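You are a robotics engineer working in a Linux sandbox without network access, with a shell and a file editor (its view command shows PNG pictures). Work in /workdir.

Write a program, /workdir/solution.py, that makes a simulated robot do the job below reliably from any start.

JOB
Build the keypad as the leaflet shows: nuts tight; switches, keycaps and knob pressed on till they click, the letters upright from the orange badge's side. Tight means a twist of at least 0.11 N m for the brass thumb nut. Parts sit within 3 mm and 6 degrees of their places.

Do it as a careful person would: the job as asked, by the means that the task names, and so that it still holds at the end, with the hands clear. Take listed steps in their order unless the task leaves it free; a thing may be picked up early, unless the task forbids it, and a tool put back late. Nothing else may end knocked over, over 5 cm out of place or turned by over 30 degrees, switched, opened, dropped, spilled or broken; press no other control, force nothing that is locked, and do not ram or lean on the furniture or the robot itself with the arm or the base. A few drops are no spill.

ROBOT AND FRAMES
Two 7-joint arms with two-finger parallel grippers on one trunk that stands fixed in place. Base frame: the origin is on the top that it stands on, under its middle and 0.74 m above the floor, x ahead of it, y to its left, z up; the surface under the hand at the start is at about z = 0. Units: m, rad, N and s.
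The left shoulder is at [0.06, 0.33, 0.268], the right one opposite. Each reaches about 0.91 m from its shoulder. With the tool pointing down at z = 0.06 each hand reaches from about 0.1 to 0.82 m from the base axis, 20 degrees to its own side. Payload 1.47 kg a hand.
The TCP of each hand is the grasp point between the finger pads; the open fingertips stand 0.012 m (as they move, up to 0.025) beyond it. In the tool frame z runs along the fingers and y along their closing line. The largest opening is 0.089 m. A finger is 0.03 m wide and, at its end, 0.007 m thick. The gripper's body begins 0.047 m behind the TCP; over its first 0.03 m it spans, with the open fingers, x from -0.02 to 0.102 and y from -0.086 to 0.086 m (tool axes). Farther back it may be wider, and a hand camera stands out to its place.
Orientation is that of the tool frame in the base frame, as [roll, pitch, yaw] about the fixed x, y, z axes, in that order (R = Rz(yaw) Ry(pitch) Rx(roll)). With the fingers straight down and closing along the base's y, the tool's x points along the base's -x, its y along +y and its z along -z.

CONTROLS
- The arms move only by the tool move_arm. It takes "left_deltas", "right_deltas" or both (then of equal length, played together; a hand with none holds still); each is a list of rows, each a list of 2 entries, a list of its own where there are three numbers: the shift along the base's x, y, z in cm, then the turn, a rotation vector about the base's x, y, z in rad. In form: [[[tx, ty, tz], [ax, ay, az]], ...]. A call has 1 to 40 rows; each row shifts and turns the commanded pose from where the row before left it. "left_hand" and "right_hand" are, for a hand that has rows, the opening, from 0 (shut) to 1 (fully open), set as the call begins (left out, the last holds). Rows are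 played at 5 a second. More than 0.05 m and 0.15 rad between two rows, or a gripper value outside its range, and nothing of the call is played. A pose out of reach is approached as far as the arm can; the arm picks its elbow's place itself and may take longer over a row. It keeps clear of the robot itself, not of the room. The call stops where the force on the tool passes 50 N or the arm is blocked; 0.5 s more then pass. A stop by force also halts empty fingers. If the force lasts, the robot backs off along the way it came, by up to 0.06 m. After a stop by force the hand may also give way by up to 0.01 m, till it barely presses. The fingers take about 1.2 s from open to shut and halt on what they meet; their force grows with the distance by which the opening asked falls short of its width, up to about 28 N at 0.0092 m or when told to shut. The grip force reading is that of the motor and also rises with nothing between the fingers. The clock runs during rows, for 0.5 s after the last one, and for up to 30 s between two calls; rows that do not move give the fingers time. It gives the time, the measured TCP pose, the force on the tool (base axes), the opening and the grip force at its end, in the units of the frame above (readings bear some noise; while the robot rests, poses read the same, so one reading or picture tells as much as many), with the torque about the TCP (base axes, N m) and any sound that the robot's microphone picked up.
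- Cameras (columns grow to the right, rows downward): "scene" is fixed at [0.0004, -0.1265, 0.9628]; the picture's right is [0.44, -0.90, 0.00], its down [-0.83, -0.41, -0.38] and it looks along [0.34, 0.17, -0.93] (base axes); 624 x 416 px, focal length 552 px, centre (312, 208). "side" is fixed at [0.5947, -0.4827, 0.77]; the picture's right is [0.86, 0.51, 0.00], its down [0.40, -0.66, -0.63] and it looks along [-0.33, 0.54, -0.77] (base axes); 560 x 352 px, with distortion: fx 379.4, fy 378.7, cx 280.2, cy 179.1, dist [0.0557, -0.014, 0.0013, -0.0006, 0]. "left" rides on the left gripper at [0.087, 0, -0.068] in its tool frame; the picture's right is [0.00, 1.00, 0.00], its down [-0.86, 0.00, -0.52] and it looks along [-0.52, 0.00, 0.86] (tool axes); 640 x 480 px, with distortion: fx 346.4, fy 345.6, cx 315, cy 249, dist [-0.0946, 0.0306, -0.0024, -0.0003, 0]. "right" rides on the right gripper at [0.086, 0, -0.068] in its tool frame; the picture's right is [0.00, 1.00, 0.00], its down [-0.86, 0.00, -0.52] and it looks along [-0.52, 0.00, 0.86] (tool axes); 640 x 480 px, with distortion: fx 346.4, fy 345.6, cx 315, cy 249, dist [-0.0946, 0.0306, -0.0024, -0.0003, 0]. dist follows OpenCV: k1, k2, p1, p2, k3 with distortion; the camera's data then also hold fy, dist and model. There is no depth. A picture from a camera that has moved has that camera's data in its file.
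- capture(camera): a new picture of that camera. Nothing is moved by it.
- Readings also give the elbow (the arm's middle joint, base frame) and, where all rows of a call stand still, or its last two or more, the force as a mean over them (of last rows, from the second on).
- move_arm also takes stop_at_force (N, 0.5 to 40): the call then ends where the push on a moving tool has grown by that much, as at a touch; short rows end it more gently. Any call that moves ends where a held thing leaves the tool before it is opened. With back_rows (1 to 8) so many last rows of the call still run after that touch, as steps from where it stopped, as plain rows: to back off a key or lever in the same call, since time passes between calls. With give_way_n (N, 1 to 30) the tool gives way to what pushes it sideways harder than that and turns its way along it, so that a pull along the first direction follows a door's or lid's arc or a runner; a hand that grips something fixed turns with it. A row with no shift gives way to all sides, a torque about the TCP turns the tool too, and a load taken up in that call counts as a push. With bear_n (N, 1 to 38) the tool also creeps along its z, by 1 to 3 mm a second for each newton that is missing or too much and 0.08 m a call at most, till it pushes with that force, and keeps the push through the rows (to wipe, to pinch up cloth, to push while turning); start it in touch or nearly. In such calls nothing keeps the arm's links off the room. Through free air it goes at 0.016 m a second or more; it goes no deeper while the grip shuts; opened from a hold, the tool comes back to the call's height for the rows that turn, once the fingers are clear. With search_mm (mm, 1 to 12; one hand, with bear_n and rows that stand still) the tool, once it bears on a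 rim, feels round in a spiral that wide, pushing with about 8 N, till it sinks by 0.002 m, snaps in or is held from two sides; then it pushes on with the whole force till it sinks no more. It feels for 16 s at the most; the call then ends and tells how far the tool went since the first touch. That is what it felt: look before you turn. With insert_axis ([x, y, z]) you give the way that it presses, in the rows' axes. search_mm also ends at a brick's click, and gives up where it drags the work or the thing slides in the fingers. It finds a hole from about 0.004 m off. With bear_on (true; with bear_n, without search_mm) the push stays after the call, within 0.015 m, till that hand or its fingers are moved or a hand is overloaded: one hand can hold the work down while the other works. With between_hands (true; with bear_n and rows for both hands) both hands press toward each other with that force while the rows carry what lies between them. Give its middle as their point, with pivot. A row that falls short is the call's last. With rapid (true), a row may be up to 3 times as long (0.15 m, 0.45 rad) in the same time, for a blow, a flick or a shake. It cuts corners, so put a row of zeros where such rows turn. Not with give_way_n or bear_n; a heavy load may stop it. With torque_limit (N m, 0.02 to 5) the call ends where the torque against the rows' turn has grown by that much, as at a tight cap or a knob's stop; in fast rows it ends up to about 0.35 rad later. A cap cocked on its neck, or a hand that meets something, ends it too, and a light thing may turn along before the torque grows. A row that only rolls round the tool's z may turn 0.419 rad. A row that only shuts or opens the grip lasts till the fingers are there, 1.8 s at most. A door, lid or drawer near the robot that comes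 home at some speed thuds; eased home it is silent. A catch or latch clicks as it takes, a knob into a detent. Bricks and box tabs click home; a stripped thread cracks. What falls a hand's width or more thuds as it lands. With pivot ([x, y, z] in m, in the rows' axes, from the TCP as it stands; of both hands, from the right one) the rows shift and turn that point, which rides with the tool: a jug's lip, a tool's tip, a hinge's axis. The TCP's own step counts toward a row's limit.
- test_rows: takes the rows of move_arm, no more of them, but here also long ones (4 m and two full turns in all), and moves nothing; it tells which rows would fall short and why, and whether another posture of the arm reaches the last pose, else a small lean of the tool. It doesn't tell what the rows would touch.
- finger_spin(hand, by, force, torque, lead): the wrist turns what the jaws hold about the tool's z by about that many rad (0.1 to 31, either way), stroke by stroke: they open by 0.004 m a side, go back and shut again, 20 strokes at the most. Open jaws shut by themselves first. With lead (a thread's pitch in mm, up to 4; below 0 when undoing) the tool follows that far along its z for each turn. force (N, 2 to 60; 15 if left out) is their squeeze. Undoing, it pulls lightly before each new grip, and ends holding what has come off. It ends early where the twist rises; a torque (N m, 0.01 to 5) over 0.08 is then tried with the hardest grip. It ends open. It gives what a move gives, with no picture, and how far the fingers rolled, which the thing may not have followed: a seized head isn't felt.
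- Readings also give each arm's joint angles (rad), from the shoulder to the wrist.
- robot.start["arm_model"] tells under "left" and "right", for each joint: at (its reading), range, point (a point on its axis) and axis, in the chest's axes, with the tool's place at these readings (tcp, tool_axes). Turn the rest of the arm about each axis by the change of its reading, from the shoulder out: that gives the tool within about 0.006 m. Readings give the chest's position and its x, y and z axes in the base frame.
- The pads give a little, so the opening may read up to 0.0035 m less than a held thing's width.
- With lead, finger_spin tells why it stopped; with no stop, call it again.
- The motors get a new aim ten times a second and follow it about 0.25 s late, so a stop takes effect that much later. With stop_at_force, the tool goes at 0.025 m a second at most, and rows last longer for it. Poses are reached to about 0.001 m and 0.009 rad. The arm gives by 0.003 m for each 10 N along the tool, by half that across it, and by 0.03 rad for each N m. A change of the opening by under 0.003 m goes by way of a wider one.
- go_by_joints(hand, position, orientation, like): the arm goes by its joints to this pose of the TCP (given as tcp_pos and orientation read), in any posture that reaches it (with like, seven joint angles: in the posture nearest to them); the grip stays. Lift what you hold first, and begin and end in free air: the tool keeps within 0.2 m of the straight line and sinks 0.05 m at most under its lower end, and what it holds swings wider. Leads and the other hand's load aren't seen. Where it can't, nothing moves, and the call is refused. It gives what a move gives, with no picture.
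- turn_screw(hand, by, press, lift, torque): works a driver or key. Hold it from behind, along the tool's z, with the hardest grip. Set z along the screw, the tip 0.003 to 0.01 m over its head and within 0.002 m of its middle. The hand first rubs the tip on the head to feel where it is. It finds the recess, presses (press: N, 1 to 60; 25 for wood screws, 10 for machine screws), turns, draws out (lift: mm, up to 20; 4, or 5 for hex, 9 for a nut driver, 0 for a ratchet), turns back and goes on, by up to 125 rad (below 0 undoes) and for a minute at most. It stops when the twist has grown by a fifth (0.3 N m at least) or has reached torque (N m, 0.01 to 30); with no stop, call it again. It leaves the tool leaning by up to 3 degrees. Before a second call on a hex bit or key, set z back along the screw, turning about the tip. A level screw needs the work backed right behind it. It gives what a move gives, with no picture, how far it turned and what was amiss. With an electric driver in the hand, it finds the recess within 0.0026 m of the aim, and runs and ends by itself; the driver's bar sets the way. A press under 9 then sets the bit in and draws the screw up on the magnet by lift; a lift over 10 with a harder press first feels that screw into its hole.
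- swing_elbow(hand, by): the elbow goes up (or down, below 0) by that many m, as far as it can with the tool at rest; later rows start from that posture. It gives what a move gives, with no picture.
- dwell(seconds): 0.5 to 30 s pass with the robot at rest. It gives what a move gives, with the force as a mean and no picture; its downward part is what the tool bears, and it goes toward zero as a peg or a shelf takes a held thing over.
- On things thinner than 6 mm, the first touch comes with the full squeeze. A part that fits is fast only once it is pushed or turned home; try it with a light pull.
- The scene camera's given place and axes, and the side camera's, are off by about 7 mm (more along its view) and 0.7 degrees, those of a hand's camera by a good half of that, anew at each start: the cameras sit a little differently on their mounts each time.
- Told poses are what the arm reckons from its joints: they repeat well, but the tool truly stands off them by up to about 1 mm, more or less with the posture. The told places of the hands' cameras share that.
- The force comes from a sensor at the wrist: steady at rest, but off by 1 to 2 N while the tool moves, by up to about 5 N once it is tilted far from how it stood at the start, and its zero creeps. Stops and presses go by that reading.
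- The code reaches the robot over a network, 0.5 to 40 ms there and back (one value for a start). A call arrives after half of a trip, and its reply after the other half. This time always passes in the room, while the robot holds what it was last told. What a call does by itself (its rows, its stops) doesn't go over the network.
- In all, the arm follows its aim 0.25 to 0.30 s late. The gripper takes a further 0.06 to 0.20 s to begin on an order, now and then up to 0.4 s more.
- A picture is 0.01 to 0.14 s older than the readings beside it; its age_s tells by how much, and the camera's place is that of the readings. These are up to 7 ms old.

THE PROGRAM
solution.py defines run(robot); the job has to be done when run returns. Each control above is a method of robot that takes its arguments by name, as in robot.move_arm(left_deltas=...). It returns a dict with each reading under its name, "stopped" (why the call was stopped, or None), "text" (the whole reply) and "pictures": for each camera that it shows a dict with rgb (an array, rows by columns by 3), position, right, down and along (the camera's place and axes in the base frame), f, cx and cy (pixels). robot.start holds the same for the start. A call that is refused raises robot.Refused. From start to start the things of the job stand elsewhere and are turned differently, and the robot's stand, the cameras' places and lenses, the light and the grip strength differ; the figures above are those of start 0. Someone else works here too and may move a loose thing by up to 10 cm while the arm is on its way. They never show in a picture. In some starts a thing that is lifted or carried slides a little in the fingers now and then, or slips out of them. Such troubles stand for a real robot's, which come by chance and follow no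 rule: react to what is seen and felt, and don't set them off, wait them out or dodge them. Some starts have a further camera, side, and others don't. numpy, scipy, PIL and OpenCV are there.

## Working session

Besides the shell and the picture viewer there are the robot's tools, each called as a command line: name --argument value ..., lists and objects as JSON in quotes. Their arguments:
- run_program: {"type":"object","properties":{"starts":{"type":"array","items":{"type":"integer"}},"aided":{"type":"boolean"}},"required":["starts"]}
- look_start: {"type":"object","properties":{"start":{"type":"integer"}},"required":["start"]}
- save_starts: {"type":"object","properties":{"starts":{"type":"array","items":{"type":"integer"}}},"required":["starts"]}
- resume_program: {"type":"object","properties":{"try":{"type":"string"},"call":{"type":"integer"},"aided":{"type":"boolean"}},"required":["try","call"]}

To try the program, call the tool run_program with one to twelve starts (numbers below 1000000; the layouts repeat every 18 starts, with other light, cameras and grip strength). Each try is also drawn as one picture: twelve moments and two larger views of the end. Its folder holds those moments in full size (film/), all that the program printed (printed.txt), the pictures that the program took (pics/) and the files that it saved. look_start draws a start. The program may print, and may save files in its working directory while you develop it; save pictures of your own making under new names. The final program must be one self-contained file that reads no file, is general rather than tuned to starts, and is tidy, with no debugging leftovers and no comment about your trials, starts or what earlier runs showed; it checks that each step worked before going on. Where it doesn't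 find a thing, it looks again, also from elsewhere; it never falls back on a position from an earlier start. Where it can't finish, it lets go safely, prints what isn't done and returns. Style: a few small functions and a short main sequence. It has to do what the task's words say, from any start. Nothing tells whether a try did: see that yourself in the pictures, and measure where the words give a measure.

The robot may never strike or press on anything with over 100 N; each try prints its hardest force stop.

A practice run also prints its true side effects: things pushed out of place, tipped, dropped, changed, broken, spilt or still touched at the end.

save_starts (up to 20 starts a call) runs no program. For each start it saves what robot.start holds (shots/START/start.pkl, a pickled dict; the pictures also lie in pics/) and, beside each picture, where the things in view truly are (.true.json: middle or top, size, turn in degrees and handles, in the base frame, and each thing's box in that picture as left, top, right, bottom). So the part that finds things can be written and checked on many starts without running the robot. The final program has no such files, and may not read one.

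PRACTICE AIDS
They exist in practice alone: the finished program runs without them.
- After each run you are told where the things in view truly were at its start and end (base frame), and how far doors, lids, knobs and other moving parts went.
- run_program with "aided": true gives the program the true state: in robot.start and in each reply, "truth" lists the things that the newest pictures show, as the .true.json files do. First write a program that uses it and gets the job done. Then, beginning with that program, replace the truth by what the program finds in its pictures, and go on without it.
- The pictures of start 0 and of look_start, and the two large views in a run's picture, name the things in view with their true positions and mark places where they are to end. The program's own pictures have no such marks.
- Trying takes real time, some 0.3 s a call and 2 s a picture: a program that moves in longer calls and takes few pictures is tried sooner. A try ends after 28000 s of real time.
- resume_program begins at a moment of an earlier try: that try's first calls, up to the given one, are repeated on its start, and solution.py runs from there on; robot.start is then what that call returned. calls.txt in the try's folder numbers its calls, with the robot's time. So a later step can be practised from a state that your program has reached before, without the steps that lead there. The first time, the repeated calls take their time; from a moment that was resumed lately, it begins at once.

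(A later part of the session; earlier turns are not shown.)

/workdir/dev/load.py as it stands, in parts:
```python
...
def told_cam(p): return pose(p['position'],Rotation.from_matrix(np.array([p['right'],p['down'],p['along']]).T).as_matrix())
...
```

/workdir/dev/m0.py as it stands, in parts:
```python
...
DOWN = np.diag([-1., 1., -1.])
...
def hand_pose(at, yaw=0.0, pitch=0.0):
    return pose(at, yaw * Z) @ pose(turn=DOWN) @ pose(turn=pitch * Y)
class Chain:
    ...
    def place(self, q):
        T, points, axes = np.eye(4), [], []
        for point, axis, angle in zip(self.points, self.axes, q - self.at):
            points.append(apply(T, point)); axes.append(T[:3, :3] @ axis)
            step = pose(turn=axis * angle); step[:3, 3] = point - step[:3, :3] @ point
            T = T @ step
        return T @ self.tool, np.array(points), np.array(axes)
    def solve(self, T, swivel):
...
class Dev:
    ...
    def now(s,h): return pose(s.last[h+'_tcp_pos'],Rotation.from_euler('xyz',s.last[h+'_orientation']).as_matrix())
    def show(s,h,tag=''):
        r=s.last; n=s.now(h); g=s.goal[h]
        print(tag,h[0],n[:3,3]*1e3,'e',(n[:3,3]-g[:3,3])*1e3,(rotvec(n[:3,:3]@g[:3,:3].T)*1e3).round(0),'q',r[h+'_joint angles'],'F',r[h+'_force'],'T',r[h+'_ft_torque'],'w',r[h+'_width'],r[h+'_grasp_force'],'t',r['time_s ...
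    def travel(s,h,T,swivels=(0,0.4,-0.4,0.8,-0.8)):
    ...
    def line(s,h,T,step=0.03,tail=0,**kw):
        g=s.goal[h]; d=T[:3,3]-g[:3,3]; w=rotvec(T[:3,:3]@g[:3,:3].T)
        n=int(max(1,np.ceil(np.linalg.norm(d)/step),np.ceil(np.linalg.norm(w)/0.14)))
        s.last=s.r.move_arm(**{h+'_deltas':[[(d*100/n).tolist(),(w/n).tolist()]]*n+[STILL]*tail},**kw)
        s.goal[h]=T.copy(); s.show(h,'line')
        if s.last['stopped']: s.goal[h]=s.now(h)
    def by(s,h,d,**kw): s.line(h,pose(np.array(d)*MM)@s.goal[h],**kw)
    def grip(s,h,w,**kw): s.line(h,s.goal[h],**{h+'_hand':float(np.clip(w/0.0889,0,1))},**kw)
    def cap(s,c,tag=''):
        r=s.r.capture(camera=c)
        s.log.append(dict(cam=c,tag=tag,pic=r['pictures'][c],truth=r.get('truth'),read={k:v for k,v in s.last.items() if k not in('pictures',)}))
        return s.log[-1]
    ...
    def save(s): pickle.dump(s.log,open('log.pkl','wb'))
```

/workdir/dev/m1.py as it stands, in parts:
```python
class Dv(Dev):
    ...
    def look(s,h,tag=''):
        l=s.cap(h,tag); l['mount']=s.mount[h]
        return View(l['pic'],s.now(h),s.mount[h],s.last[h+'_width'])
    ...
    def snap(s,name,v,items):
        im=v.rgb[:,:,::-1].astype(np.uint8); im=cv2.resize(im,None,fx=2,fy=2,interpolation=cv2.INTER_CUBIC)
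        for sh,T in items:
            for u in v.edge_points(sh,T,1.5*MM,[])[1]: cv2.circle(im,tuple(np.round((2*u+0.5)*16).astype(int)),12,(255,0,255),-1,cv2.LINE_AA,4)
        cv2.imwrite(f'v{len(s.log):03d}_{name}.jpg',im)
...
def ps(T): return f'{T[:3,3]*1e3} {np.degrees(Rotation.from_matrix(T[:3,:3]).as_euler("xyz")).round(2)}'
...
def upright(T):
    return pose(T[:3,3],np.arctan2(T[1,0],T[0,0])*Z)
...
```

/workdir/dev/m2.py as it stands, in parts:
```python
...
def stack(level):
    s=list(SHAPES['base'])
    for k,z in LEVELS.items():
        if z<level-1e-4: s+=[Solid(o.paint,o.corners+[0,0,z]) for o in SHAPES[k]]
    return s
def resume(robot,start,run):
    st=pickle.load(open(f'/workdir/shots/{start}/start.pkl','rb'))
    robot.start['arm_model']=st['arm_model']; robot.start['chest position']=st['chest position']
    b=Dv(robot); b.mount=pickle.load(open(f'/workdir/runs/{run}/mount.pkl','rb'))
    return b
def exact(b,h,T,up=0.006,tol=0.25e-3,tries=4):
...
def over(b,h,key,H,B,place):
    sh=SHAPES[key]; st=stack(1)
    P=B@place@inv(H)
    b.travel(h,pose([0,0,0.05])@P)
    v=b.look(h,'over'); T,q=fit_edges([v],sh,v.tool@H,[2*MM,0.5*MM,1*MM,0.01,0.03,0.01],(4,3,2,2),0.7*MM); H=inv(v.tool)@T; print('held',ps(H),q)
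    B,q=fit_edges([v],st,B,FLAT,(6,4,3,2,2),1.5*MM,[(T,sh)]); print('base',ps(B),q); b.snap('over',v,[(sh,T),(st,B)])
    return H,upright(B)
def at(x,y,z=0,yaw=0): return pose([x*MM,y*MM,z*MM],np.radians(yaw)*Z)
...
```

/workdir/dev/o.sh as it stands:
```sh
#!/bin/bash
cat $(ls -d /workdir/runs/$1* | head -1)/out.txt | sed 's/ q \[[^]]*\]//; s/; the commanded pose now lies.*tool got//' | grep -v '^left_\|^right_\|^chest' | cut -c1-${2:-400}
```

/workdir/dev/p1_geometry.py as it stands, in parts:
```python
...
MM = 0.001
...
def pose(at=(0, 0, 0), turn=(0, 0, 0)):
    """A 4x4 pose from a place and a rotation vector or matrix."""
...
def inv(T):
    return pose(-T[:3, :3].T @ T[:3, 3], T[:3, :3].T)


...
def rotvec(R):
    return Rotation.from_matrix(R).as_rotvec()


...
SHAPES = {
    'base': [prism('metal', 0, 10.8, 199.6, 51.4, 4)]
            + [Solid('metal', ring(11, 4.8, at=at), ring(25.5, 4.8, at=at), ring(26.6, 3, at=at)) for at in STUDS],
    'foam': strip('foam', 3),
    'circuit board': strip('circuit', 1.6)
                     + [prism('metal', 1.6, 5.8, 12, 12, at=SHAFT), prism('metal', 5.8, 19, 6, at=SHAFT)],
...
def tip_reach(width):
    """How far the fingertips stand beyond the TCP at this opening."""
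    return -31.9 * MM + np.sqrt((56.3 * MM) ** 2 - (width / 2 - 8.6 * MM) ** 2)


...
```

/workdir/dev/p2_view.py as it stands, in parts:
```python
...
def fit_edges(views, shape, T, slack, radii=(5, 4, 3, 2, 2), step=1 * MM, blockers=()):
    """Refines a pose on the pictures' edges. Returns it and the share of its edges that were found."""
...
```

```bash
cd /workdir; python3 - <<'E'
exec(open('dev/load.py').read()); exec(open('dev/m0.py').read())
st=pickle.load(open('shots/4/start.pkl','rb'))
c=Chain(st,'left'); print(c.range.T); print(c.points, c.axes, c.tool)
for z in (0.028,0.088):
  for yaw in (0,np.pi/2,np.pi,-np.pi/2):
    for pitch in (0,):
        q=c.solve(hand_pose([0.22,0.297,z],yaw,pitch),0); print(z,yaw,pitch,q, None if q is None else c.place(q)[1][[3,5]].round(3).tolist())
E
```

```text
[[-3.054 -2.025 -3.054 -0.052 -3.054 -1.658 -3.054]
 [ 3.054  2.059  3.054  3.159  3.054  3.107  3.054]]
[[0.06  0.33  0.268]
 [0.06  0.33  0.268]
 [0.004 0.377 0.552]
 [0.05  0.355 0.565]
 [0.365 0.2   0.549]
 [0.365 0.2   0.549]
 [0.432 0.166 0.452]] [[ 0.     0.    -1.   ]
 [ 0.639  0.769  0.   ]
 [ 0.192 -0.16  -0.968]
 [ 0.439  0.897 -0.061]
 [-0.86   0.438  0.262]
 [ 0.454  0.891 -0.   ]
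 [ 0.001 -0.001  1.   ]] [[-1.    -0.    -0.001  0.432]
 [-0.     1.     0.001  0.166]
 [ 0.001  0.001 -1.     0.303]
 [ 0.     0.     0.     1.   ]]
0.028 0 0 [ 0.204 -0.797  0.     3.326 -0.     0.612 -2.938] [[-0.109, 0.365, 0.511], [0.146, 0.312, 0.275]]
0.028 1.5707963267948966 0 [ 0.204 -0.797  0.     3.326 -0.     0.612 -1.367] [[-0.109, 0.365, 0.511], [0.146, 0.312, 0.275]]
0.028 3.141592653589793 0 [ 0.204 -0.797  0.     3.326 -0.     0.612  0.204] [[-0.109, 0.365, 0.511], [0.146, 0.312, 0.275]]
0.028 -1.5707963267948966 0 [ 0.204 -0.797  0.     3.326 -0.     0.612  1.775] [[-0.109, 0.365, 0.511], [0.146, 0.312, 0.275]]
0.088 0 0 [ 0.204 -1.183  0.     3.244 -0.     1.081 -2.938] [[-0.186, 0.381, 0.428], [0.146, 0.312, 0.335]]
0.088 1.5707963267948966 0 [ 0.204 -1.183  0.     3.244 -0.     1.081 -1.367] [[-0.186, 0.381, 0.428], [0.146, 0.312, 0.335]]
0.088 3.141592653589793 0 [ 0.204 -1.183  0.     3.244 -0.     1.081  0.204] [[-0.186, 0.381, 0.427], [0.146, 0.312, 0.335]]
0.088 -1.5707963267948966 0 [ 0.204 -1.184  0.     3.244 -0.     1.081  1.775] [[-0.186, 0.381, 0.427], [0.146, 0.312, 0.335]]
```

```bash
cd /workdir; cat > dev/e7.py <<'E'
def tr(b,h,*names):
    l=b.cap(h); print('   TRUTH',[(t['name'][-6:],t['centre'],t['yaw'],t['tilt']) for t in l['truth'] if any(n in t['name'] for n in names)])
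def roll(b,h,a,step,**kw):
    n=int(np.ceil(abs(a)/step)); R0=b.now(h)[:3,:3]
    b.last=b.r.move_arm(**{h+'_deltas':[[[0,0,0],[0,0,-a/n]]]*n},**kw); b.goal[h]=b.now(h)
    b.show(h,f'roll {a} {kw} went {-rotvec(b.now(h)[:3,:3]@R0.T)[2]:.3f}')
def run(robot):
    b=resume(robot,4,'006_start4'); B=at(314,0,8,-90.5); h='right'
    b.grip(h,0.0); b.by(h,[0,0,0],tail=2); tr(b,h,'nut','base')
    for lim in (0.06,0.08,0.1,0.12,0.15,0.2):
        roll(b,h,0.4,0.02,torque_limit=lim); tr(b,h,'nut','base')
        b.by(h,[0,0,0],tail=6)
    for k in range(3):
        roll(b,h,-0.4,0.02,torque_limit=0.1); tr(b,h,'nut','base')
    b.save()
E
cat dev/p1_geometry.py dev/p2_view.py dev/m0.py dev/m1.py dev/m2.py dev/e7.py > solution.py
```

```text
(no output)
```

resume_program --try "007_start4" --call 137 --aided true

```text
start 4: the program ran to its end; ended at 340 s after 27 calls; force stops 0; side effects: pad nut1 is still touched; picture: runs/009_start4/film.png
truly, at the start (base frame, m): keypad base middle [0.315, 0.0, 0.022], turned -90.0 degrees; foam strip middle [0.413, 0.07, 0.019], turned -90.0 degrees; keypad circuit board middle [0.413, -0.15, 0.027], turned -90.0 degrees; switch plate middle [0.335, 0.238, 0.02], turned 0.0 degrees; brass thumb nut middle [0.22, 0.297, 0.006], turned -108.0 degrees; brass thumb nut middle [0.127, -0.11, 0.006], turned 77.0 degrees; key switch middle [0.319, 0.191, 0.016], turned -125.0 degrees; key switch middle [0.184, -0.157, 0.008], turned -104.0 degrees; key switch middle [0.176, 0.126, 0.008], turned 19.0 degrees; key switch middle [0.129, -0.192, 0.008], turned 20.0 degrees; key switch middle [0.148, -0.233, 0.008], turned -63.0 degrees; red keycap middle [0.26, -0.317, 0.006], turned 102.0 degrees; green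 keycap middle [0.13, -0.149, 0.006], turned -35.0 degrees; yellow keycap middle [0.278, -0.209, 0.014], turned 51.0 degrees; blue keycap middle [0.429, -0.334, 0.006], turned -99.0 degrees; white keycap middle [0.295, -0.254, 0.014], turned 165.0 degrees
truly, at the end (base frame, m): keypad base middle [0.314, 0.0, 0.022], turned -90.0 degrees; foam strip middle [0.314, -0.001, 0.022], turned -90.0 degrees; keypad circuit board middle [0.314, 0.0, 0.033], turned -90.0 degrees; switch plate middle [0.314, 0.0, 0.027], turned -91.0 degrees; brass thumb nut middle [0.22, 0.297, 0.006], turned -108.0 degrees; brass thumb nut middle [0.321, -0.087, 0.035], turned 75.0 degrees; key switch middle [0.319, 0.191, 0.016], turned -125.0 degrees; key switch middle [0.184, -0.157, 0.008], turned -104.0 degrees; key switch middle [0.176, 0.126, 0.008], turned 19.0 degrees; key switch middle [0.129, -0.192, 0.008], turned 20.0 degrees; key switch middle [0.148, -0.233, 0.008], turned -63.0 degrees; red keycap middle [0.26, -0.317, 0.006], turned 102.0 degrees; green keycap middle [0.13, -0.149, 0.006], turned -35.0 degrees; yellow keycap middle [0.278, -0.209, 0.014], turned 51.0 degrees; blue keycap middle [0.429, -0.334, 0.006], turned -99.0 degrees; white keycap middle [0.295, -0.254, 0.014], turned 165.0 degrees
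```

```bash
cd /workdir; dev/o.sh 009
```

```text
line r [319.9 -87.5  57.3] e [0. 0. 0.] [0. 0. 0.] F [0.4, -0.7, 0.5] T [0.05, 0.08, -0.01] w 0.0172 28.1 t 302.2  []
line r [319.9 -87.5  57.3] e [0. 0. 0.] [0. 0. 0.] F [0.4, -0.4, 0.3] T [0.02, 0.04, 0.01] w 0.0172 28.2 t 303.4  []
   TRUTH [('d base', [0.314, 0.0, 0.022], -91.0, 0), ('mb nut', [0.22, 0.297, 0.006], -108.0, 0), ('mb nut', [0.32, -0.087, 0.035], 17.0, 0)]
roll 0.4 {'torque_limit': 0.06} went 0.003 r [320.  -87.4  57.3] e [0. 0. 0.] [0. 0. 0.] F [0.4, -0.3, 0.5] T [-0.01, 0.03, -0.1] w 0.0172 28.4 t 304.3 stopped in row 2 (right hand): the torque grew by the amount asked; the commanded pose is now the measured one []
   TRUTH [('d base', [0.314, 0.0, 0.022], -91.0, 0), ('mb nut', [0.22, 0.297, 0.006], -108.0, 0), ('mb nut', [0.32, -0.087, 0.035], 17.0, 0)]
line r [320.  -87.4  57.3] e [0. 0. 0.] [ 1. -0.  5.] F [0.4, -0.2, -0.1] T [0.08, 0.05, -0.04] w 0.0172 28.3 t 306.3  []
roll 0.4 {'torque_limit': 0.08} went 0.003 r [320.  -87.4  57.3] e [0. 0. 0.] [0. 0. 0.] F [0.6, 0.3, 0.2] T [0.02, 0.08, -0.09] w 0.0172 28.0 t 307.1 stopped in row 2 (right hand): the torque grew by the amount asked; the commanded pose is now the measured one []
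   TRUTH [('d base', [0.314, 0.0, 0.022], -91.0, 0), ('mb nut', [0.22, 0.297, 0.006], -108.0, 0), ('mb nut', [0.32, -0.087, 0.035], 17.0, 0)]
line r [320.  -87.4  57.3] e [0. 0. 0.] [2. 3. 3.] F [0.8, -0.4, 0.7] T [0.06, 0.15, -0.03] w 0.0172 28.0 t 309.1  []
roll 0.4 {'torque_limit': 0.1} went 0.005 r [320.  -87.3  57.3] e [0. 0. 0.] [0. 0. 0.] F [0.0, -0.1, 1.0] T [0.0, 0.03, 0.06] w 0.0172 28.0 t 309.9 stopped in row 2 (right hand): the torque grew by the amount asked; the commanded pose is now the measured one []
   TRUTH [('d base', [0.314, 0.0, 0.022], -91.0, 0), ('mb nut', [0.22, 0.297, 0.006], -108.0, 0), ('mb nut', [0.32, -0.087, 0.035], 17.0, 0)]
line r [320.  -87.3  57.3] e [0. 0. 0.] [0. 0. 0.] F [0.5, -0.2, 0.4] T [-0.01, 0.05, 0.03] w 0.0172 27.6 t 311.9  []
roll 0.4 {'torque_limit': 0.12} went 0.011 r [320.1 -87.2  57.3] e [0. 0. 0.] [0. 0. 0.] F [-0.3, 0.3, 0.3] T [0.05, 0.01, -0.09] w 0.0172 27.2 t 312.9 stopped in row 3 (right hand): the torque grew by the amount asked; the commanded pose is now the measured one []
   TRUTH [('d base', [0.314, 0.0, 0.022], -91.0, 0), ('mb nut', [0.22, 0.297, 0.006], -108.0, 0), ('mb nut', [0.32, -0.087, 0.035], 16.0, 0)]
line r [320.  -87.2  57.3] e [-0.1  0.   0. ] [-0.  0.  4.] F [0.6, -0.1, 0.5] T [0.0, 0.08, -0.01] w 0.0172 27.7 t 314.9  []
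roll 0.4 {'torque_limit': 0.15} went 0.012 r [320.1 -87.2  57.3] e [0. 0. 0.] [0. 0. 0.] F [0.6, -0.4, 0.6] T [0.03, 0.09, 0.0] w 0.0172 27.5 t 315.9 stopped in row 3 (right hand): the torque grew by the amount asked; the commanded pose is now the measured one []
   TRUTH [('d base', [0.314, 0.0, 0.022], -91.0, 0), ('mb nut', [0.22, 0.297, 0.006], -108.0, 0), ('mb nut', [0.32, -0.087, 0.035], 16.0, 0)]
line r [320.1 -87.2  57.3] e [0. 0. 0.] [0. 0. 0.] F [0.4, -0.2, 0.5] T [0.06, 0.05, 0.0] w 0.0172 27.5 t 317.8  []
roll 0.4 {'torque_limit': 0.2} went 0.129 r [320.3 -87.   57.3] e [0. 0. 0.] [0. 0. 0.] F [0.5, 0.3, 0.4] T [-0.07, 0.09, -0.05] w 0.0175 28.1 t 321.4 stopped in row 8 (right hand): the torque grew by the amount asked; the commanded pose is now the measured one []
   TRUTH [('d base', [0.314, 0.0, 0.022], -91.0, 0), ('mb nut', [0.22, 0.297, 0.006], -108.0, 0), ('mb nut', [0.32, -0.087, 0.035], 11.0, 0)]
line r [320.3 -87.   57.3] e [0. 0. 0.] [-1. -2.  1.] F [0.7, 0.1, 0.0] T [0.04, 0.07, 0.04] w 0.0175 28.0 t 323.4  []
roll -0.4 {'torque_limit': 0.1} went -0.398 r [319.9 -86.7  57.3] e [0. 0. 0.] [0. 0. 0.] F [0.2, -0.6, 0.4] T [0.02, 0.1, -0.05] w 0.0175 28.1 t 330.4  []
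   TRUTH [('d base', [0.314, 0.0, 0.022], -90.0, 0), ('mb nut', [0.22, 0.297, 0.006], -108.0, 0), ('mb nut', [0.32, -0.087, 0.035], 29.0, 0)]
roll -0.4 {'torque_limit': 0.1} went -0.407 r [319.6 -86.9  57.3] e [0. 0. 0.] [0. 0. 0.] F [-3.5, -0.5, 2.3] T [0.11, 0.05, -0.05] w 0.0175 28.3 t 335.0  []
   TRUTH [('d base', [0.314, 0.0, 0.022], -90.0, 0), ('mb nut', [0.22, 0.297, 0.006], -108.0, 0), ('mb nut', [0.32, -0.087, 0.035], 52.0, 0)]
roll -0.4 {'torque_limit': 0.1} went -0.401 r [319.5 -87.1  57.3] e [0. 0. 0.] [0. 0. 0.] F [-1.4, -3.1, 1.2] T [0.05, 0.04, -0.01] w 0.0175 27.3 t 339.6  []
   TRUTH [('d base', [0.314, 0.0, 0.022], -90.0, 0), ('mb nut', [0.22, 0.297, 0.006], -108.0, 0), ('mb nut', [0.321, -0.087, 0.035], 75.0, 0)]
```

```bash
cd /workdir; cat >> dev/m2.py <<'E'
def tr(b,h,*names):
    l=b.cap(h); print('   TRUTH',[(t['name'][-6:],t['centre'],t['yaw'],t['tilt'],t['foot_top_z']) for t in l['truth'] if any(n in t['name'] for n in names) and abs(t['centre'][0]-0.315)<0.03 and abs(t['centre'][1])<0.11])
def roll(b,h,a,step,**kw):
    n=int(np.ceil(abs(a)/step)); R0=b.now(h)[:3,:3]
    b.last=b.r.move_arm(**{h+'_deltas':[[[0,0,0],[0,0,-a/n]]]*n},**kw); b.goal[h]=b.now(h)
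    b.show(h,f'roll {a} {kw} went {-rotvec(b.now(h)[:3,:3]@R0.T)[2]:.3f}')
E
cat > dev/e7.py <<'E'
def run(robot):
    b=resume(robot,4,'006_start4'); B=at(314,0,8,-90.5); h='right'
    b.by(h,[0,0,0]); roll(b,h,-1.0,0.1)
    b.grip(h,0.0); b.by(h,[0,0,0],tail=2); tr(b,h,'nut','base')
    for k in range(12):
        roll(b,h,0.15,0.05); 
        T=[]
        for j in range(3): T.append(robot.dwell(seconds=0.5)[h+'_ft_torque'][2])
        print('   Tz',T)
        tr(b,h,'nut','base')
    b.grip(h,0.028)
    b.save()
E
cat dev/p1_geometry.py dev/p2_view.py dev/m0.py dev/m1.py dev/m2.py dev/e7.py > solution.py
```

```text
(no output)
```

resume_program --try "007_start4" --call 137 --aided true

```text
start 4: the program ran to its end; ended at 361 s after 66 calls; force stops 0; side effects: none; picture: runs/010_start4/film.png
truly, at the start (base frame, m): keypad base middle [0.315, 0.0, 0.022], turned -90.0 degrees; foam strip middle [0.413, 0.07, 0.019], turned -90.0 degrees; keypad circuit board middle [0.413, -0.15, 0.027], turned -90.0 degrees; switch plate middle [0.335, 0.238, 0.02], turned 0.0 degrees; brass thumb nut middle [0.22, 0.297, 0.006], turned -108.0 degrees; brass thumb nut middle [0.127, -0.11, 0.006], turned 77.0 degrees; key switch middle [0.319, 0.191, 0.016], turned -125.0 degrees; key switch middle [0.184, -0.157, 0.008], turned -104.0 degrees; key switch middle [0.176, 0.126, 0.008], turned 19.0 degrees; key switch middle [0.129, -0.192, 0.008], turned 20.0 degrees; key switch middle [0.148, -0.233, 0.008], turned -63.0 degrees; red keycap middle [0.26, -0.317, 0.006], turned 102.0 degrees; green keycap middle [0.13, -0.149, 0.006], turned -35.0 degrees; yellow keycap middle [0.278, -0.209, 0.014], turned 51.0 degrees; blue keycap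 middle [0.429, -0.334, 0.006], turned -99.0 degrees; white keycap middle [0.295, -0.254, 0.014], turned 165.0 degrees
truly, at the end (base frame, m): keypad base middle [0.314, 0.0, 0.022], turned -91.0 degrees; foam strip middle [0.314, -0.001, 0.021], turned -91.0 degrees; keypad circuit board middle [0.314, 0.0, 0.033], turned -91.0 degrees; switch plate middle [0.314, 0.0, 0.027], turned -91.0 degrees; brass thumb nut middle [0.22, 0.297, 0.006], turned -108.0 degrees; brass thumb nut middle [0.32, -0.087, 0.035], turned 3.0 degrees; key switch middle [0.319, 0.191, 0.016], turned -125.0 degrees; key switch middle [0.184, -0.157, 0.008], turned -104.0 degrees; key switch middle [0.176, 0.126, 0.008], turned 19.0 degrees; key switch middle [0.129, -0.192, 0.008], turned 20.0 degrees; key switch middle [0.148, -0.233, 0.008], turned -63.0 degrees; red keycap middle [0.26, -0.317, 0.006], turned 102.0 degrees; green keycap middle [0.13, -0.149, 0.006], turned -35.0 degrees; yellow keycap middle [0.278, -0.209, 0.014], turned 51.0 degrees; blue keycap middle [0.429, -0.334, 0.006], turned -99.0 degrees; white keycap middle [0.295, -0.254, 0.014], turned 165.0 degrees
```

```bash
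cd /workdir; dev/o.sh 010
```

```text
line r [319.9 -87.5  57.3] e [0. 0. 0.] [0. 0. 0.] F [0.5, -0.4, 0.2] T [0.06, 0.07, -0.01] w 0.0277 0.0 t 301.8  []
roll -1.0 {} went -1.006 r [319.6 -87.8  57.2] e [0. 0. 0.] [0. 0. 0.] F [0.5, -0.2, 0.2] T [0.03, 0.07, 0.0] w 0.0277 0.1 t 304.4  []
line r [319.5 -87.8  57.1] e [-0.1  0.  -0.1] [-1.  1. -0.] F [0.0, -0.9, 1.3] T [0.02, 0.03, 0.01] w 0.0175 27.9 t 305.5  []
line r [319.5 -87.8  57.1] e [-0.1  0.  -0.1] [-1.  1. -0.] F [0.5, -0.5, 0.5] T [0.04, 0.15, 0.02] w 0.0175 27.6 t 306.7  []
   TRUTH [('d base', [0.314, 0.0, 0.022], -91.0, 0, [0.008, 0.035]), ('mb nut', [0.32, -0.087, 0.035], 17.0, 0, [0.029, 0.04])]
roll 0.15 {} went 0.147 r [319.5 -87.7  57.1] e [0. 0. 0.] [0. 0. 0.] F [0.6, -0.4, 0.3] T [0.06, 0.1, 0.19] w 0.0175 28.3 t 307.9  []
   Tz [0.09, 0.06, 0.05]
   TRUTH [('d base', [0.314, 0.0, 0.022], -91.0, 0, [0.008, 0.035]), ('mb nut', [0.32, -0.087, 0.035], 9.0, 0, [0.029, 0.04])]
roll 0.15 {} went 0.152 r [319.5 -87.7  57. ] e [0. 0. 0.] [0. 0. 0.] F [0.6, -0.1, 0.4] T [0.02, 0.09, 0.19] w 0.0182 28.0 t 312.2  []
   Tz [0.07, 0.07, 0.05]
   TRUTH [('d base', [0.314, 0.0, 0.022], -91.0, 0, [0.008, 0.035]), ('mb nut', [0.32, -0.087, 0.035], 6.0, 0, [0.029, 0.04])]
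roll 0.15 {} went 0.148 r [319.5 -87.6  57. ] e [0. 0. 0.] [0. 0. 0.] F [0.1, -0.4, 0.7] T [-0.02, -0.02, 0.08] w 0.0182 27.6 t 316.4  []
   Tz [0.05, -0.01, 0.01]
   TRUTH [('d base', [0.314, 0.0, 0.022], -91.0, 0, [0.008, 0.035]), ('mb nut', [0.32, -0.087, 0.035], 6.0, 0, [0.029, 0.04])]
roll 0.15 {} went 0.150 r [319.6 -87.5  57. ] e [0. 0. 0.] [0. 0. 0.] F [0.0, -0.6, 1.1] T [0.03, 0.05, 0.01] w 0.0175 28.0 t 320.7  []
   Tz [-0.07, -0.06, -0.07]
   TRUTH [('d base', [0.314, 0.0, 0.022], -91.0, 0, [0.008, 0.035]), ('mb nut', [0.32, -0.087, 0.035], 6.0, 0, [0.029, 0.04])]
roll 0.15 {} went 0.145 r [319.7 -87.1  57. ] e [0. 0. 0.] [0. 0. 0.] F [1.0, 0.1, 0.5] T [0.0, 0.07, 0.2] w 0.0175 27.6 t 324.9  []
   Tz [0.05, 0.06, 0.01]
   TRUTH [('d base', [0.314, 0.0, 0.022], -91.0, 0, [0.008, 0.035]), ('mb nut', [0.32, -0.087, 0.035], 5.0, 0, [0.029, 0.04])]
roll 0.15 {} went 0.155 r [319.8 -87.5  56.9] e [0. 0. 0.] [0. 0. 0.] F [0.1, 0.1, 0.1] T [-0.01, 0.08, 0.09] w 0.0182 28.1 t 329.2  []
   Tz [0.05, -0.01, 0.04]
   TRUTH [('d base', [0.314, 0.0, 0.022], -91.0, 0, [0.008, 0.035]), ('mb nut', [0.32, -0.087, 0.035], 4.0, 0, [0.029, 0.04])]
roll 0.15 {} went 0.150 r [319.8 -87.2  57. ] e [0. 0. 0.] [0. 0. 0.] F [0.4, 0.4, 0.3] T [0.01, 0.11, 0.06] w 0.0182 27.7 t 333.4  []
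   Tz [0.01, 0.01, 0.0]
   TRUTH [('d base', [0.314, 0.0, 0.022], -91.0, 0, [0.008, 0.035]), ('mb nut', [0.32, -0.087, 0.035], 4.0, 0, [0.029, 0.04])]
roll 0.15 {} went 0.151 r [319.8 -87.6  56.9] e [0. 0. 0.] [0. 0. 0.] F [1.0, -0.1, 0.2] T [-0.02, 0.08, 0.07] w 0.0175 27.8 t 337.7  []
   Tz [0.04, 0.0, -0.02]
   TRUTH [('d base', [0.314, 0.0, 0.022], -91.0, 0, [0.008, 0.035]), ('mb nut', [0.32, -0.087, 0.035], 4.0, 0, [0.029, 0.04])]
roll 0.15 {} went 0.148 r [319.9 -87.5  56.9] e [0. 0. 0.] [0. 0. 0.] F [0.3, -0.4, 0.6] T [-0.01, -0.01, 0.2] w 0.0175 27.9 t 342.0  []
   Tz [0.08, 0.08, 0.06]
   TRUTH [('d base', [0.314, 0.0, 0.022], -91.0, 0, [0.008, 0.035]), ('mb nut', [0.32, -0.087, 0.035], 3.0, 0, [0.029, 0.04])]
roll 0.15 {} went 0.148 r [319.6 -87.9  56.9] e [0. 0. 0.] [0. 0. 0.] F [-1.7, -3.1, 1.9] T [0.06, 0.07, 0.12] w 0.0182 27.5 t 346.2  []
   Tz [0.06, 0.04, 0.04]
   TRUTH [('d base', [0.314, 0.0, 0.022], -91.0, 0, [0.008, 0.035]), ('mb nut', [0.32, -0.087, 0.035], 3.0, 0, [0.029, 0.04])]
roll 0.15 {} went 0.149 r [320.2 -87.5  56.9] e [0. 0. 0.] [0. 0. 0.] F [0.7, -0.5, 0.4] T [0.09, 0.12, 0.06] w 0.0175 27.7 t 350.5  []
   Tz [-0.04, -0.02, -0.01]
   TRUTH [('d base', [0.314, 0.0, 0.022], -91.0, 0, [0.008, 0.035]), ('mb nut', [0.32, -0.087, 0.035], 3.0, 0, [0.029, 0.04])]
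roll 0.15 {} went 0.153 r [319.6 -87.9  56.9] e [0. 0. 0.] [0. 0. 0.] F [-2.3, 0.1, -0.2] T [0.02, 0.05, 0.03] w 0.0175 28.2 t 355.5  []
   Tz [0.01, 0.03, 0.07]
   TRUTH [('d base', [0.314, 0.0, 0.022], -91.0, 0, [0.008, 0.035]), ('mb nut', [0.32, -0.087, 0.035], 3.0, 0, [0.029, 0.04])]
line r [320.3 -87.4  57. ] e [0.7 0.5 0.1] [-1.  2.  0.] F [0.2, -0.3, 0.4] T [0.04, 0.03, 0.0] w 0.0277 0.1 t 360.8  []
```

```bash
cd /workdir
tail -4 runs/010_start4/calls.txt; python3 - <<'E'
exec(open('dev/load.py').read())
a=cv2.imread('shots/4/pics/000_scene.png'); cv2.imwrite('tmp/a.png',cv2.resize(a,None,fx=2,fy=2,interpolation=cv2.INTER_CUBIC))
E
```

```text
200 357.6 s dwell
201 358.6 s dwell
202 358.6 s capture
203 360.8 s move_arm
```

View /workdir/tmp/a.png

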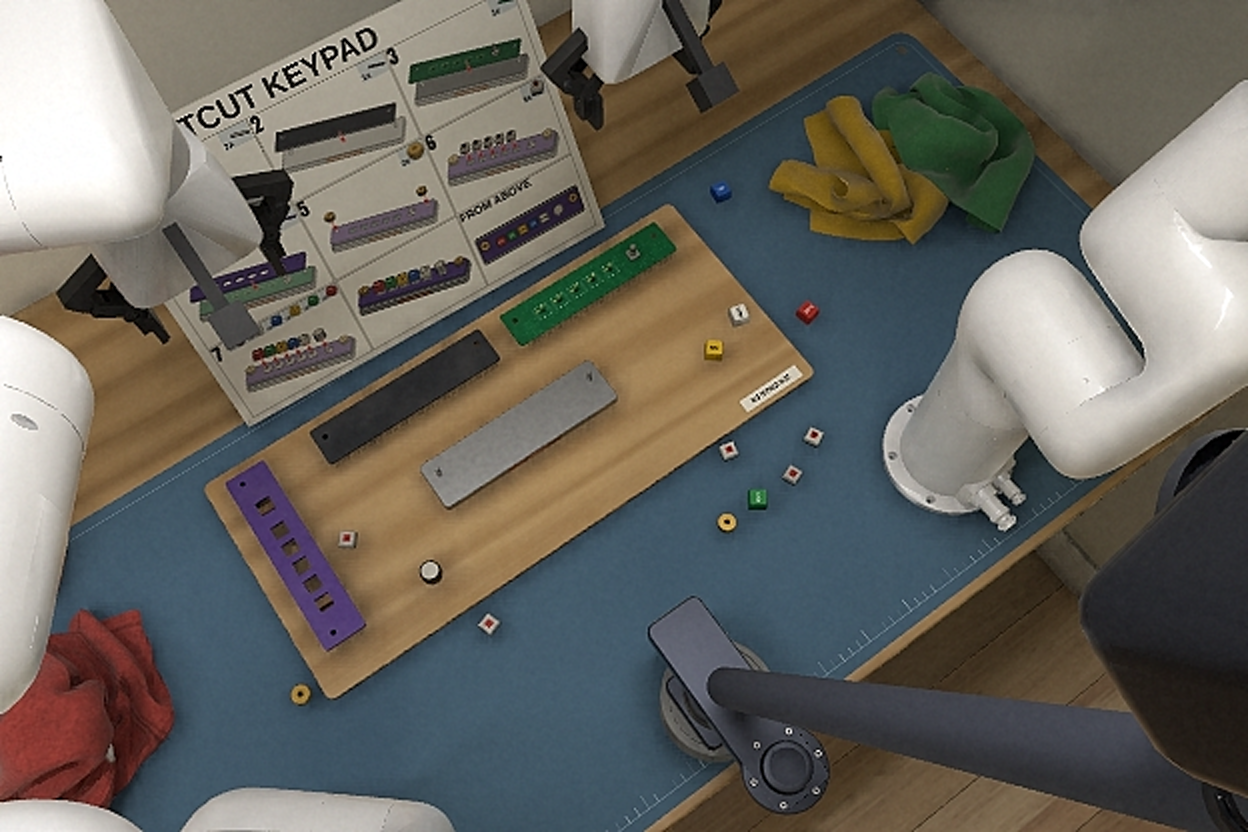

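```bash
cd /workdir; python3 - <<'E'
exec(open('dev/load.py').read())
st=pickle.load(open('shots/4/start.pkl','rb')); p=st['pictures']['scene']; C=told_cam(p)
def g(u,v,z):
    d=C[:3,:3]@np.array([(u/2-0.25-p['cx'])/p['f'],(v/2-0.25-p['cy'])/p['f'],1]); return C[:3,3]+d*(z-C[2,3])/d[2]
print(g(430,571,0.024), g(346,539,0.02),'true 319 191', g(488,624,0.012),'true 176 126')
E
cat >> dev/m2.py <<'E'
def pick2(b,h,key,T,w,tipz,turns,dx=0.0,squeeze=0.02,slack=4):
    """grasp closing along the part's y (turned by one of turns), offset dx along the part's x"""
    sh=SHAPES[key]; ok=False
    for turn,flip in turns:
        L=pose(turn=turn*Z)@pose([dx,0,tipz+tip_reach(w)],flip*np.pi*Z)@pose(turn=DOWN)
        if b.travel(h,pose([0,0,0.06])@T@L): ok=True; break
    assert ok
    b.grip(h,w+0.02)
    v=b.look(h,key); T,q=fit_edges([v],sh,T,[slack*MM,slack*MM,0.5*MM,0.004,0.004,0.1],(16,12,8,5,3,2,2)[0 if slack>4 else 2:],0.7*MM); print(key,ps(T),q); b.snap(key,v,[(sh,T)])
    T=upright(T); G=T@L
    b.grip(h,w+0.008)
    b.line(h,pose([0,0,0.015])@G); b.line(h,G,step=0.005,stop_at_force=4)
    b.grip(h,w-squeeze); b.by(h,[0,0,0]); H=inv(b.now(h))@T@pose(turn=turn*Z); print('H0',ps(H))
    b.by(h,[0,0,60])
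    v=b.look(h,'held'); T,q=fit_edges([v],sh,v.tool@H,[2*MM,1*MM,1*MM,0.01,0.03,0.01],(6,4,3,2,2),0.7*MM); H=inv(v.tool)@T; print('held',ps(H),q); b.snap('held',v,[(sh,T)])
    return H
def put(b,h,key,H,B,x,z0,z1,force):
    H,B=over(b,h,key,H,B,at(x,0,z0))
    aim=exact(b,h,B@at(x,0,z0)@inv(H),tries=2)
    v=b.look(h,'near'); b.snap('near',v,[(SHAPES[key],v.tool@H),(stack(1),B)])
    b.line(h,pose([0,0,(z1-z0)*MM-0.002])@aim,step=0.001,stop_at_force=4)
    print('z above base',(inv(B)@b.now(h)@H)[:3,3]*1e3); tr(b,h,key)
    for f in force:
        b.by(h,[0,0,0],tail=5,bear_n=f); b.goal[h]=b.now(h)
        print('z above base',(inv(B)@b.now(h)@H)[:3,3]*1e3); tr(b,h,key)
    v=b.look(h,'down'); b.snap('down',v,[(SHAPES[key],v.tool@H),(stack(1),B)])
    b.grip(h,b.last[h+'_width']+0.008); b.by(h,[0,0,60]); tr(b,h,key)
    v=b.look(h,'done'); b.snap('done',v,[(SHAPES[key],B@at(x,0,z1))])
    return B
E
cat > dev/e8.py <<'E'
def run(robot):
    b=resume(robot,4,'006_start4'); B=at(314,0,8,-91); h='right'
    b.by(h,[0,0,80])
    q=np.pi/2
    H=pick2(b,h,'switch',at(184,-157,0,-104),0.0147,0.0054,[(0,0),(0,1)])
    B=put(b,h,'switch',H,B,-58,25,16.9,(8,15,25))
    H=pick2(b,h,'switch',at(176,126,0,19),0.0147,0.0054,[(-q,0),(-q,1)],dx=0.003)
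    B=put(b,h,'switch',H,B,-37,25,16.9,(8,15,25))
    b.save()
E
cat dev/p1_geometry.py dev/p2_view.py dev/m0.py dev/m1.py dev/m2.py dev/e8.py > solution.py
```

```text
[0.244 0.149 0.024] [0.317 0.197 0.02 ] true 319 191 [0.175 0.13  0.012] true 176 126
```

resume_program --try "010_start4" --call 203 --aided true

```text
start 4: the program crashed; ended at 362 s after 3 calls; force stops 0; side effects: none; picture: runs/011_start4/film.png
truly, at the start (base frame, m): keypad base middle [0.315, 0.0, 0.022], turned -90.0 degrees; foam strip middle [0.413, 0.07, 0.019], turned -90.0 degrees; keypad circuit board middle [0.413, -0.15, 0.027], turned -90.0 degrees; switch plate middle [0.335, 0.238, 0.02], turned 0.0 degrees; brass thumb nut middle [0.22, 0.297, 0.006], turned -108.0 degrees; brass thumb nut middle [0.127, -0.11, 0.006], turned 77.0 degrees; key switch middle [0.319, 0.191, 0.016], turned -125.0 degrees; key switch middle [0.184, -0.157, 0.008], turned -104.0 degrees; key switch middle [0.176, 0.126, 0.008], turned 19.0 degrees; key switch middle [0.129, -0.192, 0.008], turned 20.0 degrees; key switch middle [0.148, -0.233, 0.008], turned -63.0 degrees; red keycap middle [0.26, -0.317, 0.006], turned 102.0 degrees; green keycap middle [0.13, -0.149, 0.006], turned -35.0 degrees; yellow keycap middle [0.278, -0.209, 0.014], turned 51.0 degrees; blue keycap middle [0.429, -0.334, 0.006], turned -99.0 degrees; white keycap middle [0.295, -0.254, 0.014], turned 165.0 degrees
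truly, at the end (base frame, m): keypad base middle [0.314, 0.0, 0.022], turned -91.0 degrees; foam strip middle [0.314, -0.001, 0.021], turned -91.0 degrees; keypad circuit board middle [0.314, 0.0, 0.033], turned -91.0 degrees; switch plate middle [0.314, 0.0, 0.027], turned -91.0 degrees; brass thumb nut middle [0.22, 0.297, 0.006], turned -108.0 degrees; brass thumb nut middle [0.32, -0.087, 0.035], turned 3.0 degrees; key switch middle [0.319, 0.191, 0.016], turned -125.0 degrees; key switch middle [0.184, -0.157, 0.008], turned -104.0 degrees; key switch middle [0.176, 0.126, 0.008], turned 19.0 degrees; key switch middle [0.129, -0.192, 0.008], turned 20.0 degrees; key switch middle [0.148, -0.233, 0.008], turned -63.0 degrees; red keycap middle [0.26, -0.317, 0.006], turned 102.0 degrees; green keycap middle [0.13, -0.149, 0.006], turned -35.0 degrees; yellow keycap middle [0.278, -0.209, 0.014], turned 51.0 degrees; blue keycap middle [0.429, -0.334, 0.006], turned -99.0 degrees; white keycap middle [0.295, -0.254, 0.014], turned 165.0 degrees
Traceback (most recent call last):
  File "solution.py", line 485, in run
    H=pick2(b,h,'switch',at(184,-157,0,-104),0.0147,0.0054,[(0,0),(0,1)])
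  File "solution.py", line 458, in pick2
    assert ok
           ^^
AssertionError
```

```bash
cd /workdir; dev/o.sh 011; tail -2 runs/011_start4/calls.txt
```

```text
line r [319.6 -87.4 136.9] e [-0.9  0.3 -0.3] [ 1. -2. -0.] F [0.1, -0.2, 0.2] T [0.03, 0.02, 0.0] w 0.0277 0.1 t 361.9  []
refused it found no way there; nothing moved
no posture right [ 0.184 -0.157  0.09 ]
refused it found no way there; nothing moved
no posture right [ 0.184 -0.157  0.09 ]
203 360.8 s move_arm
204 361.9 s move_arm
```

```bash
cd /workdir; cat > dev/e8.py <<'E'
def run(robot):
    b=resume(robot,4,'006_start4'); B=at(314,0,8,-91); h='right'
    b.by(h,[0,0,80]); b.travel('left',hand_pose([0.2,0.58,0.3],0.0))
    q=np.pi/2
    H=pick2(b,h,'switch',at(319,191,8,-35),0.0147,0.0054,[(0,0),(0,1)])
    B=put(b,h,'switch',H,B,-58,25,16.9,(8,15,25))
    H=pick2(b,h,'switch',at(176,126,0,19),0.0147,0.0054,[(-q,0),(-q,1),(0,0),(0,1)],dx=0.003)
    B=put(b,h,'switch',H,B,-37,25,16.9,(8,15,25))
    b.save()
E
cat dev/p1_geometry.py dev/p2_view.py dev/m0.py dev/m1.py dev/m2.py dev/e8.py > solution.py
```

```text
(no output)
```

resume_program --try "010_start4" --call 203 --aided true

```text
start 4: the program ran to its end; ended at 414 s after 60 calls; force stops 0; side effects: none; picture: runs/012_start4/film.png
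truly, at the start (base frame, m): keypad base middle [0.315, 0.0, 0.022], turned -90.0 degrees; foam strip middle [0.413, 0.07, 0.019], turned -90.0 degrees; keypad circuit board middle [0.413, -0.15, 0.027], turned -90.0 degrees; switch plate middle [0.335, 0.238, 0.02], turned 0.0 degrees; brass thumb nut middle [0.22, 0.297, 0.006], turned -108.0 degrees; brass thumb nut middle [0.127, -0.11, 0.006], turned 77.0 degrees; key switch middle [0.319, 0.191, 0.016], turned -125.0 degrees; key switch middle [0.184, -0.157, 0.008], turned -104.0 degrees; key switch middle [0.176, 0.126, 0.008], turned 19.0 degrees; key switch middle [0.129, -0.192, 0.008], turned 20.0 degrees; key switch middle [0.148, -0.233, 0.008], turned -63.0 degrees; red keycap middle [0.26, -0.317, 0.006], turned 102.0 degrees; green keycap middle [0.13, -0.149, 0.006], turned -35.0 degrees; yellow keycap middle [0.278, -0.209, 0.014], turned 51.0 degrees; blue keycap middle [0.429, -0.334, 0.006], turned -99.0 degrees; white keycap middle [0.295, -0.254, 0.014], turned 165.0 degrees
truly, at the end (base frame, m): keypad base middle [0.315, 0.001, 0.022], turned -91.0 degrees; foam strip middle [0.315, 0.0, 0.021], turned -91.0 degrees; keypad circuit board middle [0.314, 0.001, 0.033], turned -91.0 degrees; switch plate middle [0.315, 0.001, 0.027], turned -91.0 degrees; brass thumb nut middle [0.22, 0.297, 0.006], turned -108.0 degrees; brass thumb nut middle [0.321, -0.087, 0.035], turned 3.0 degrees; key switch middle [0.316, 0.059, 0.033], turned 179.0 degrees; key switch middle [0.184, -0.157, 0.008], turned -104.0 degrees; key switch middle [0.129, -0.192, 0.008], turned 20.0 degrees; key switch middle [0.148, -0.233, 0.008], turned -63.0 degrees; red keycap middle [0.26, -0.317, 0.006],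 turned 102.0 degrees; green keycap middle [0.13, -0.149, 0.006], turned -35.0 degrees; yellow keycap middle [0.278, -0.208, 0.014], turned 51.0 degrees; blue keycap middle [0.429, -0.334, 0.006], turned -99.0 degrees; white keycap middle [0.295, -0.253, 0.014], turned 165.0 degrees; volume knob middle [0.246, 0.145, 0.016], turned 105.0 degrees
```

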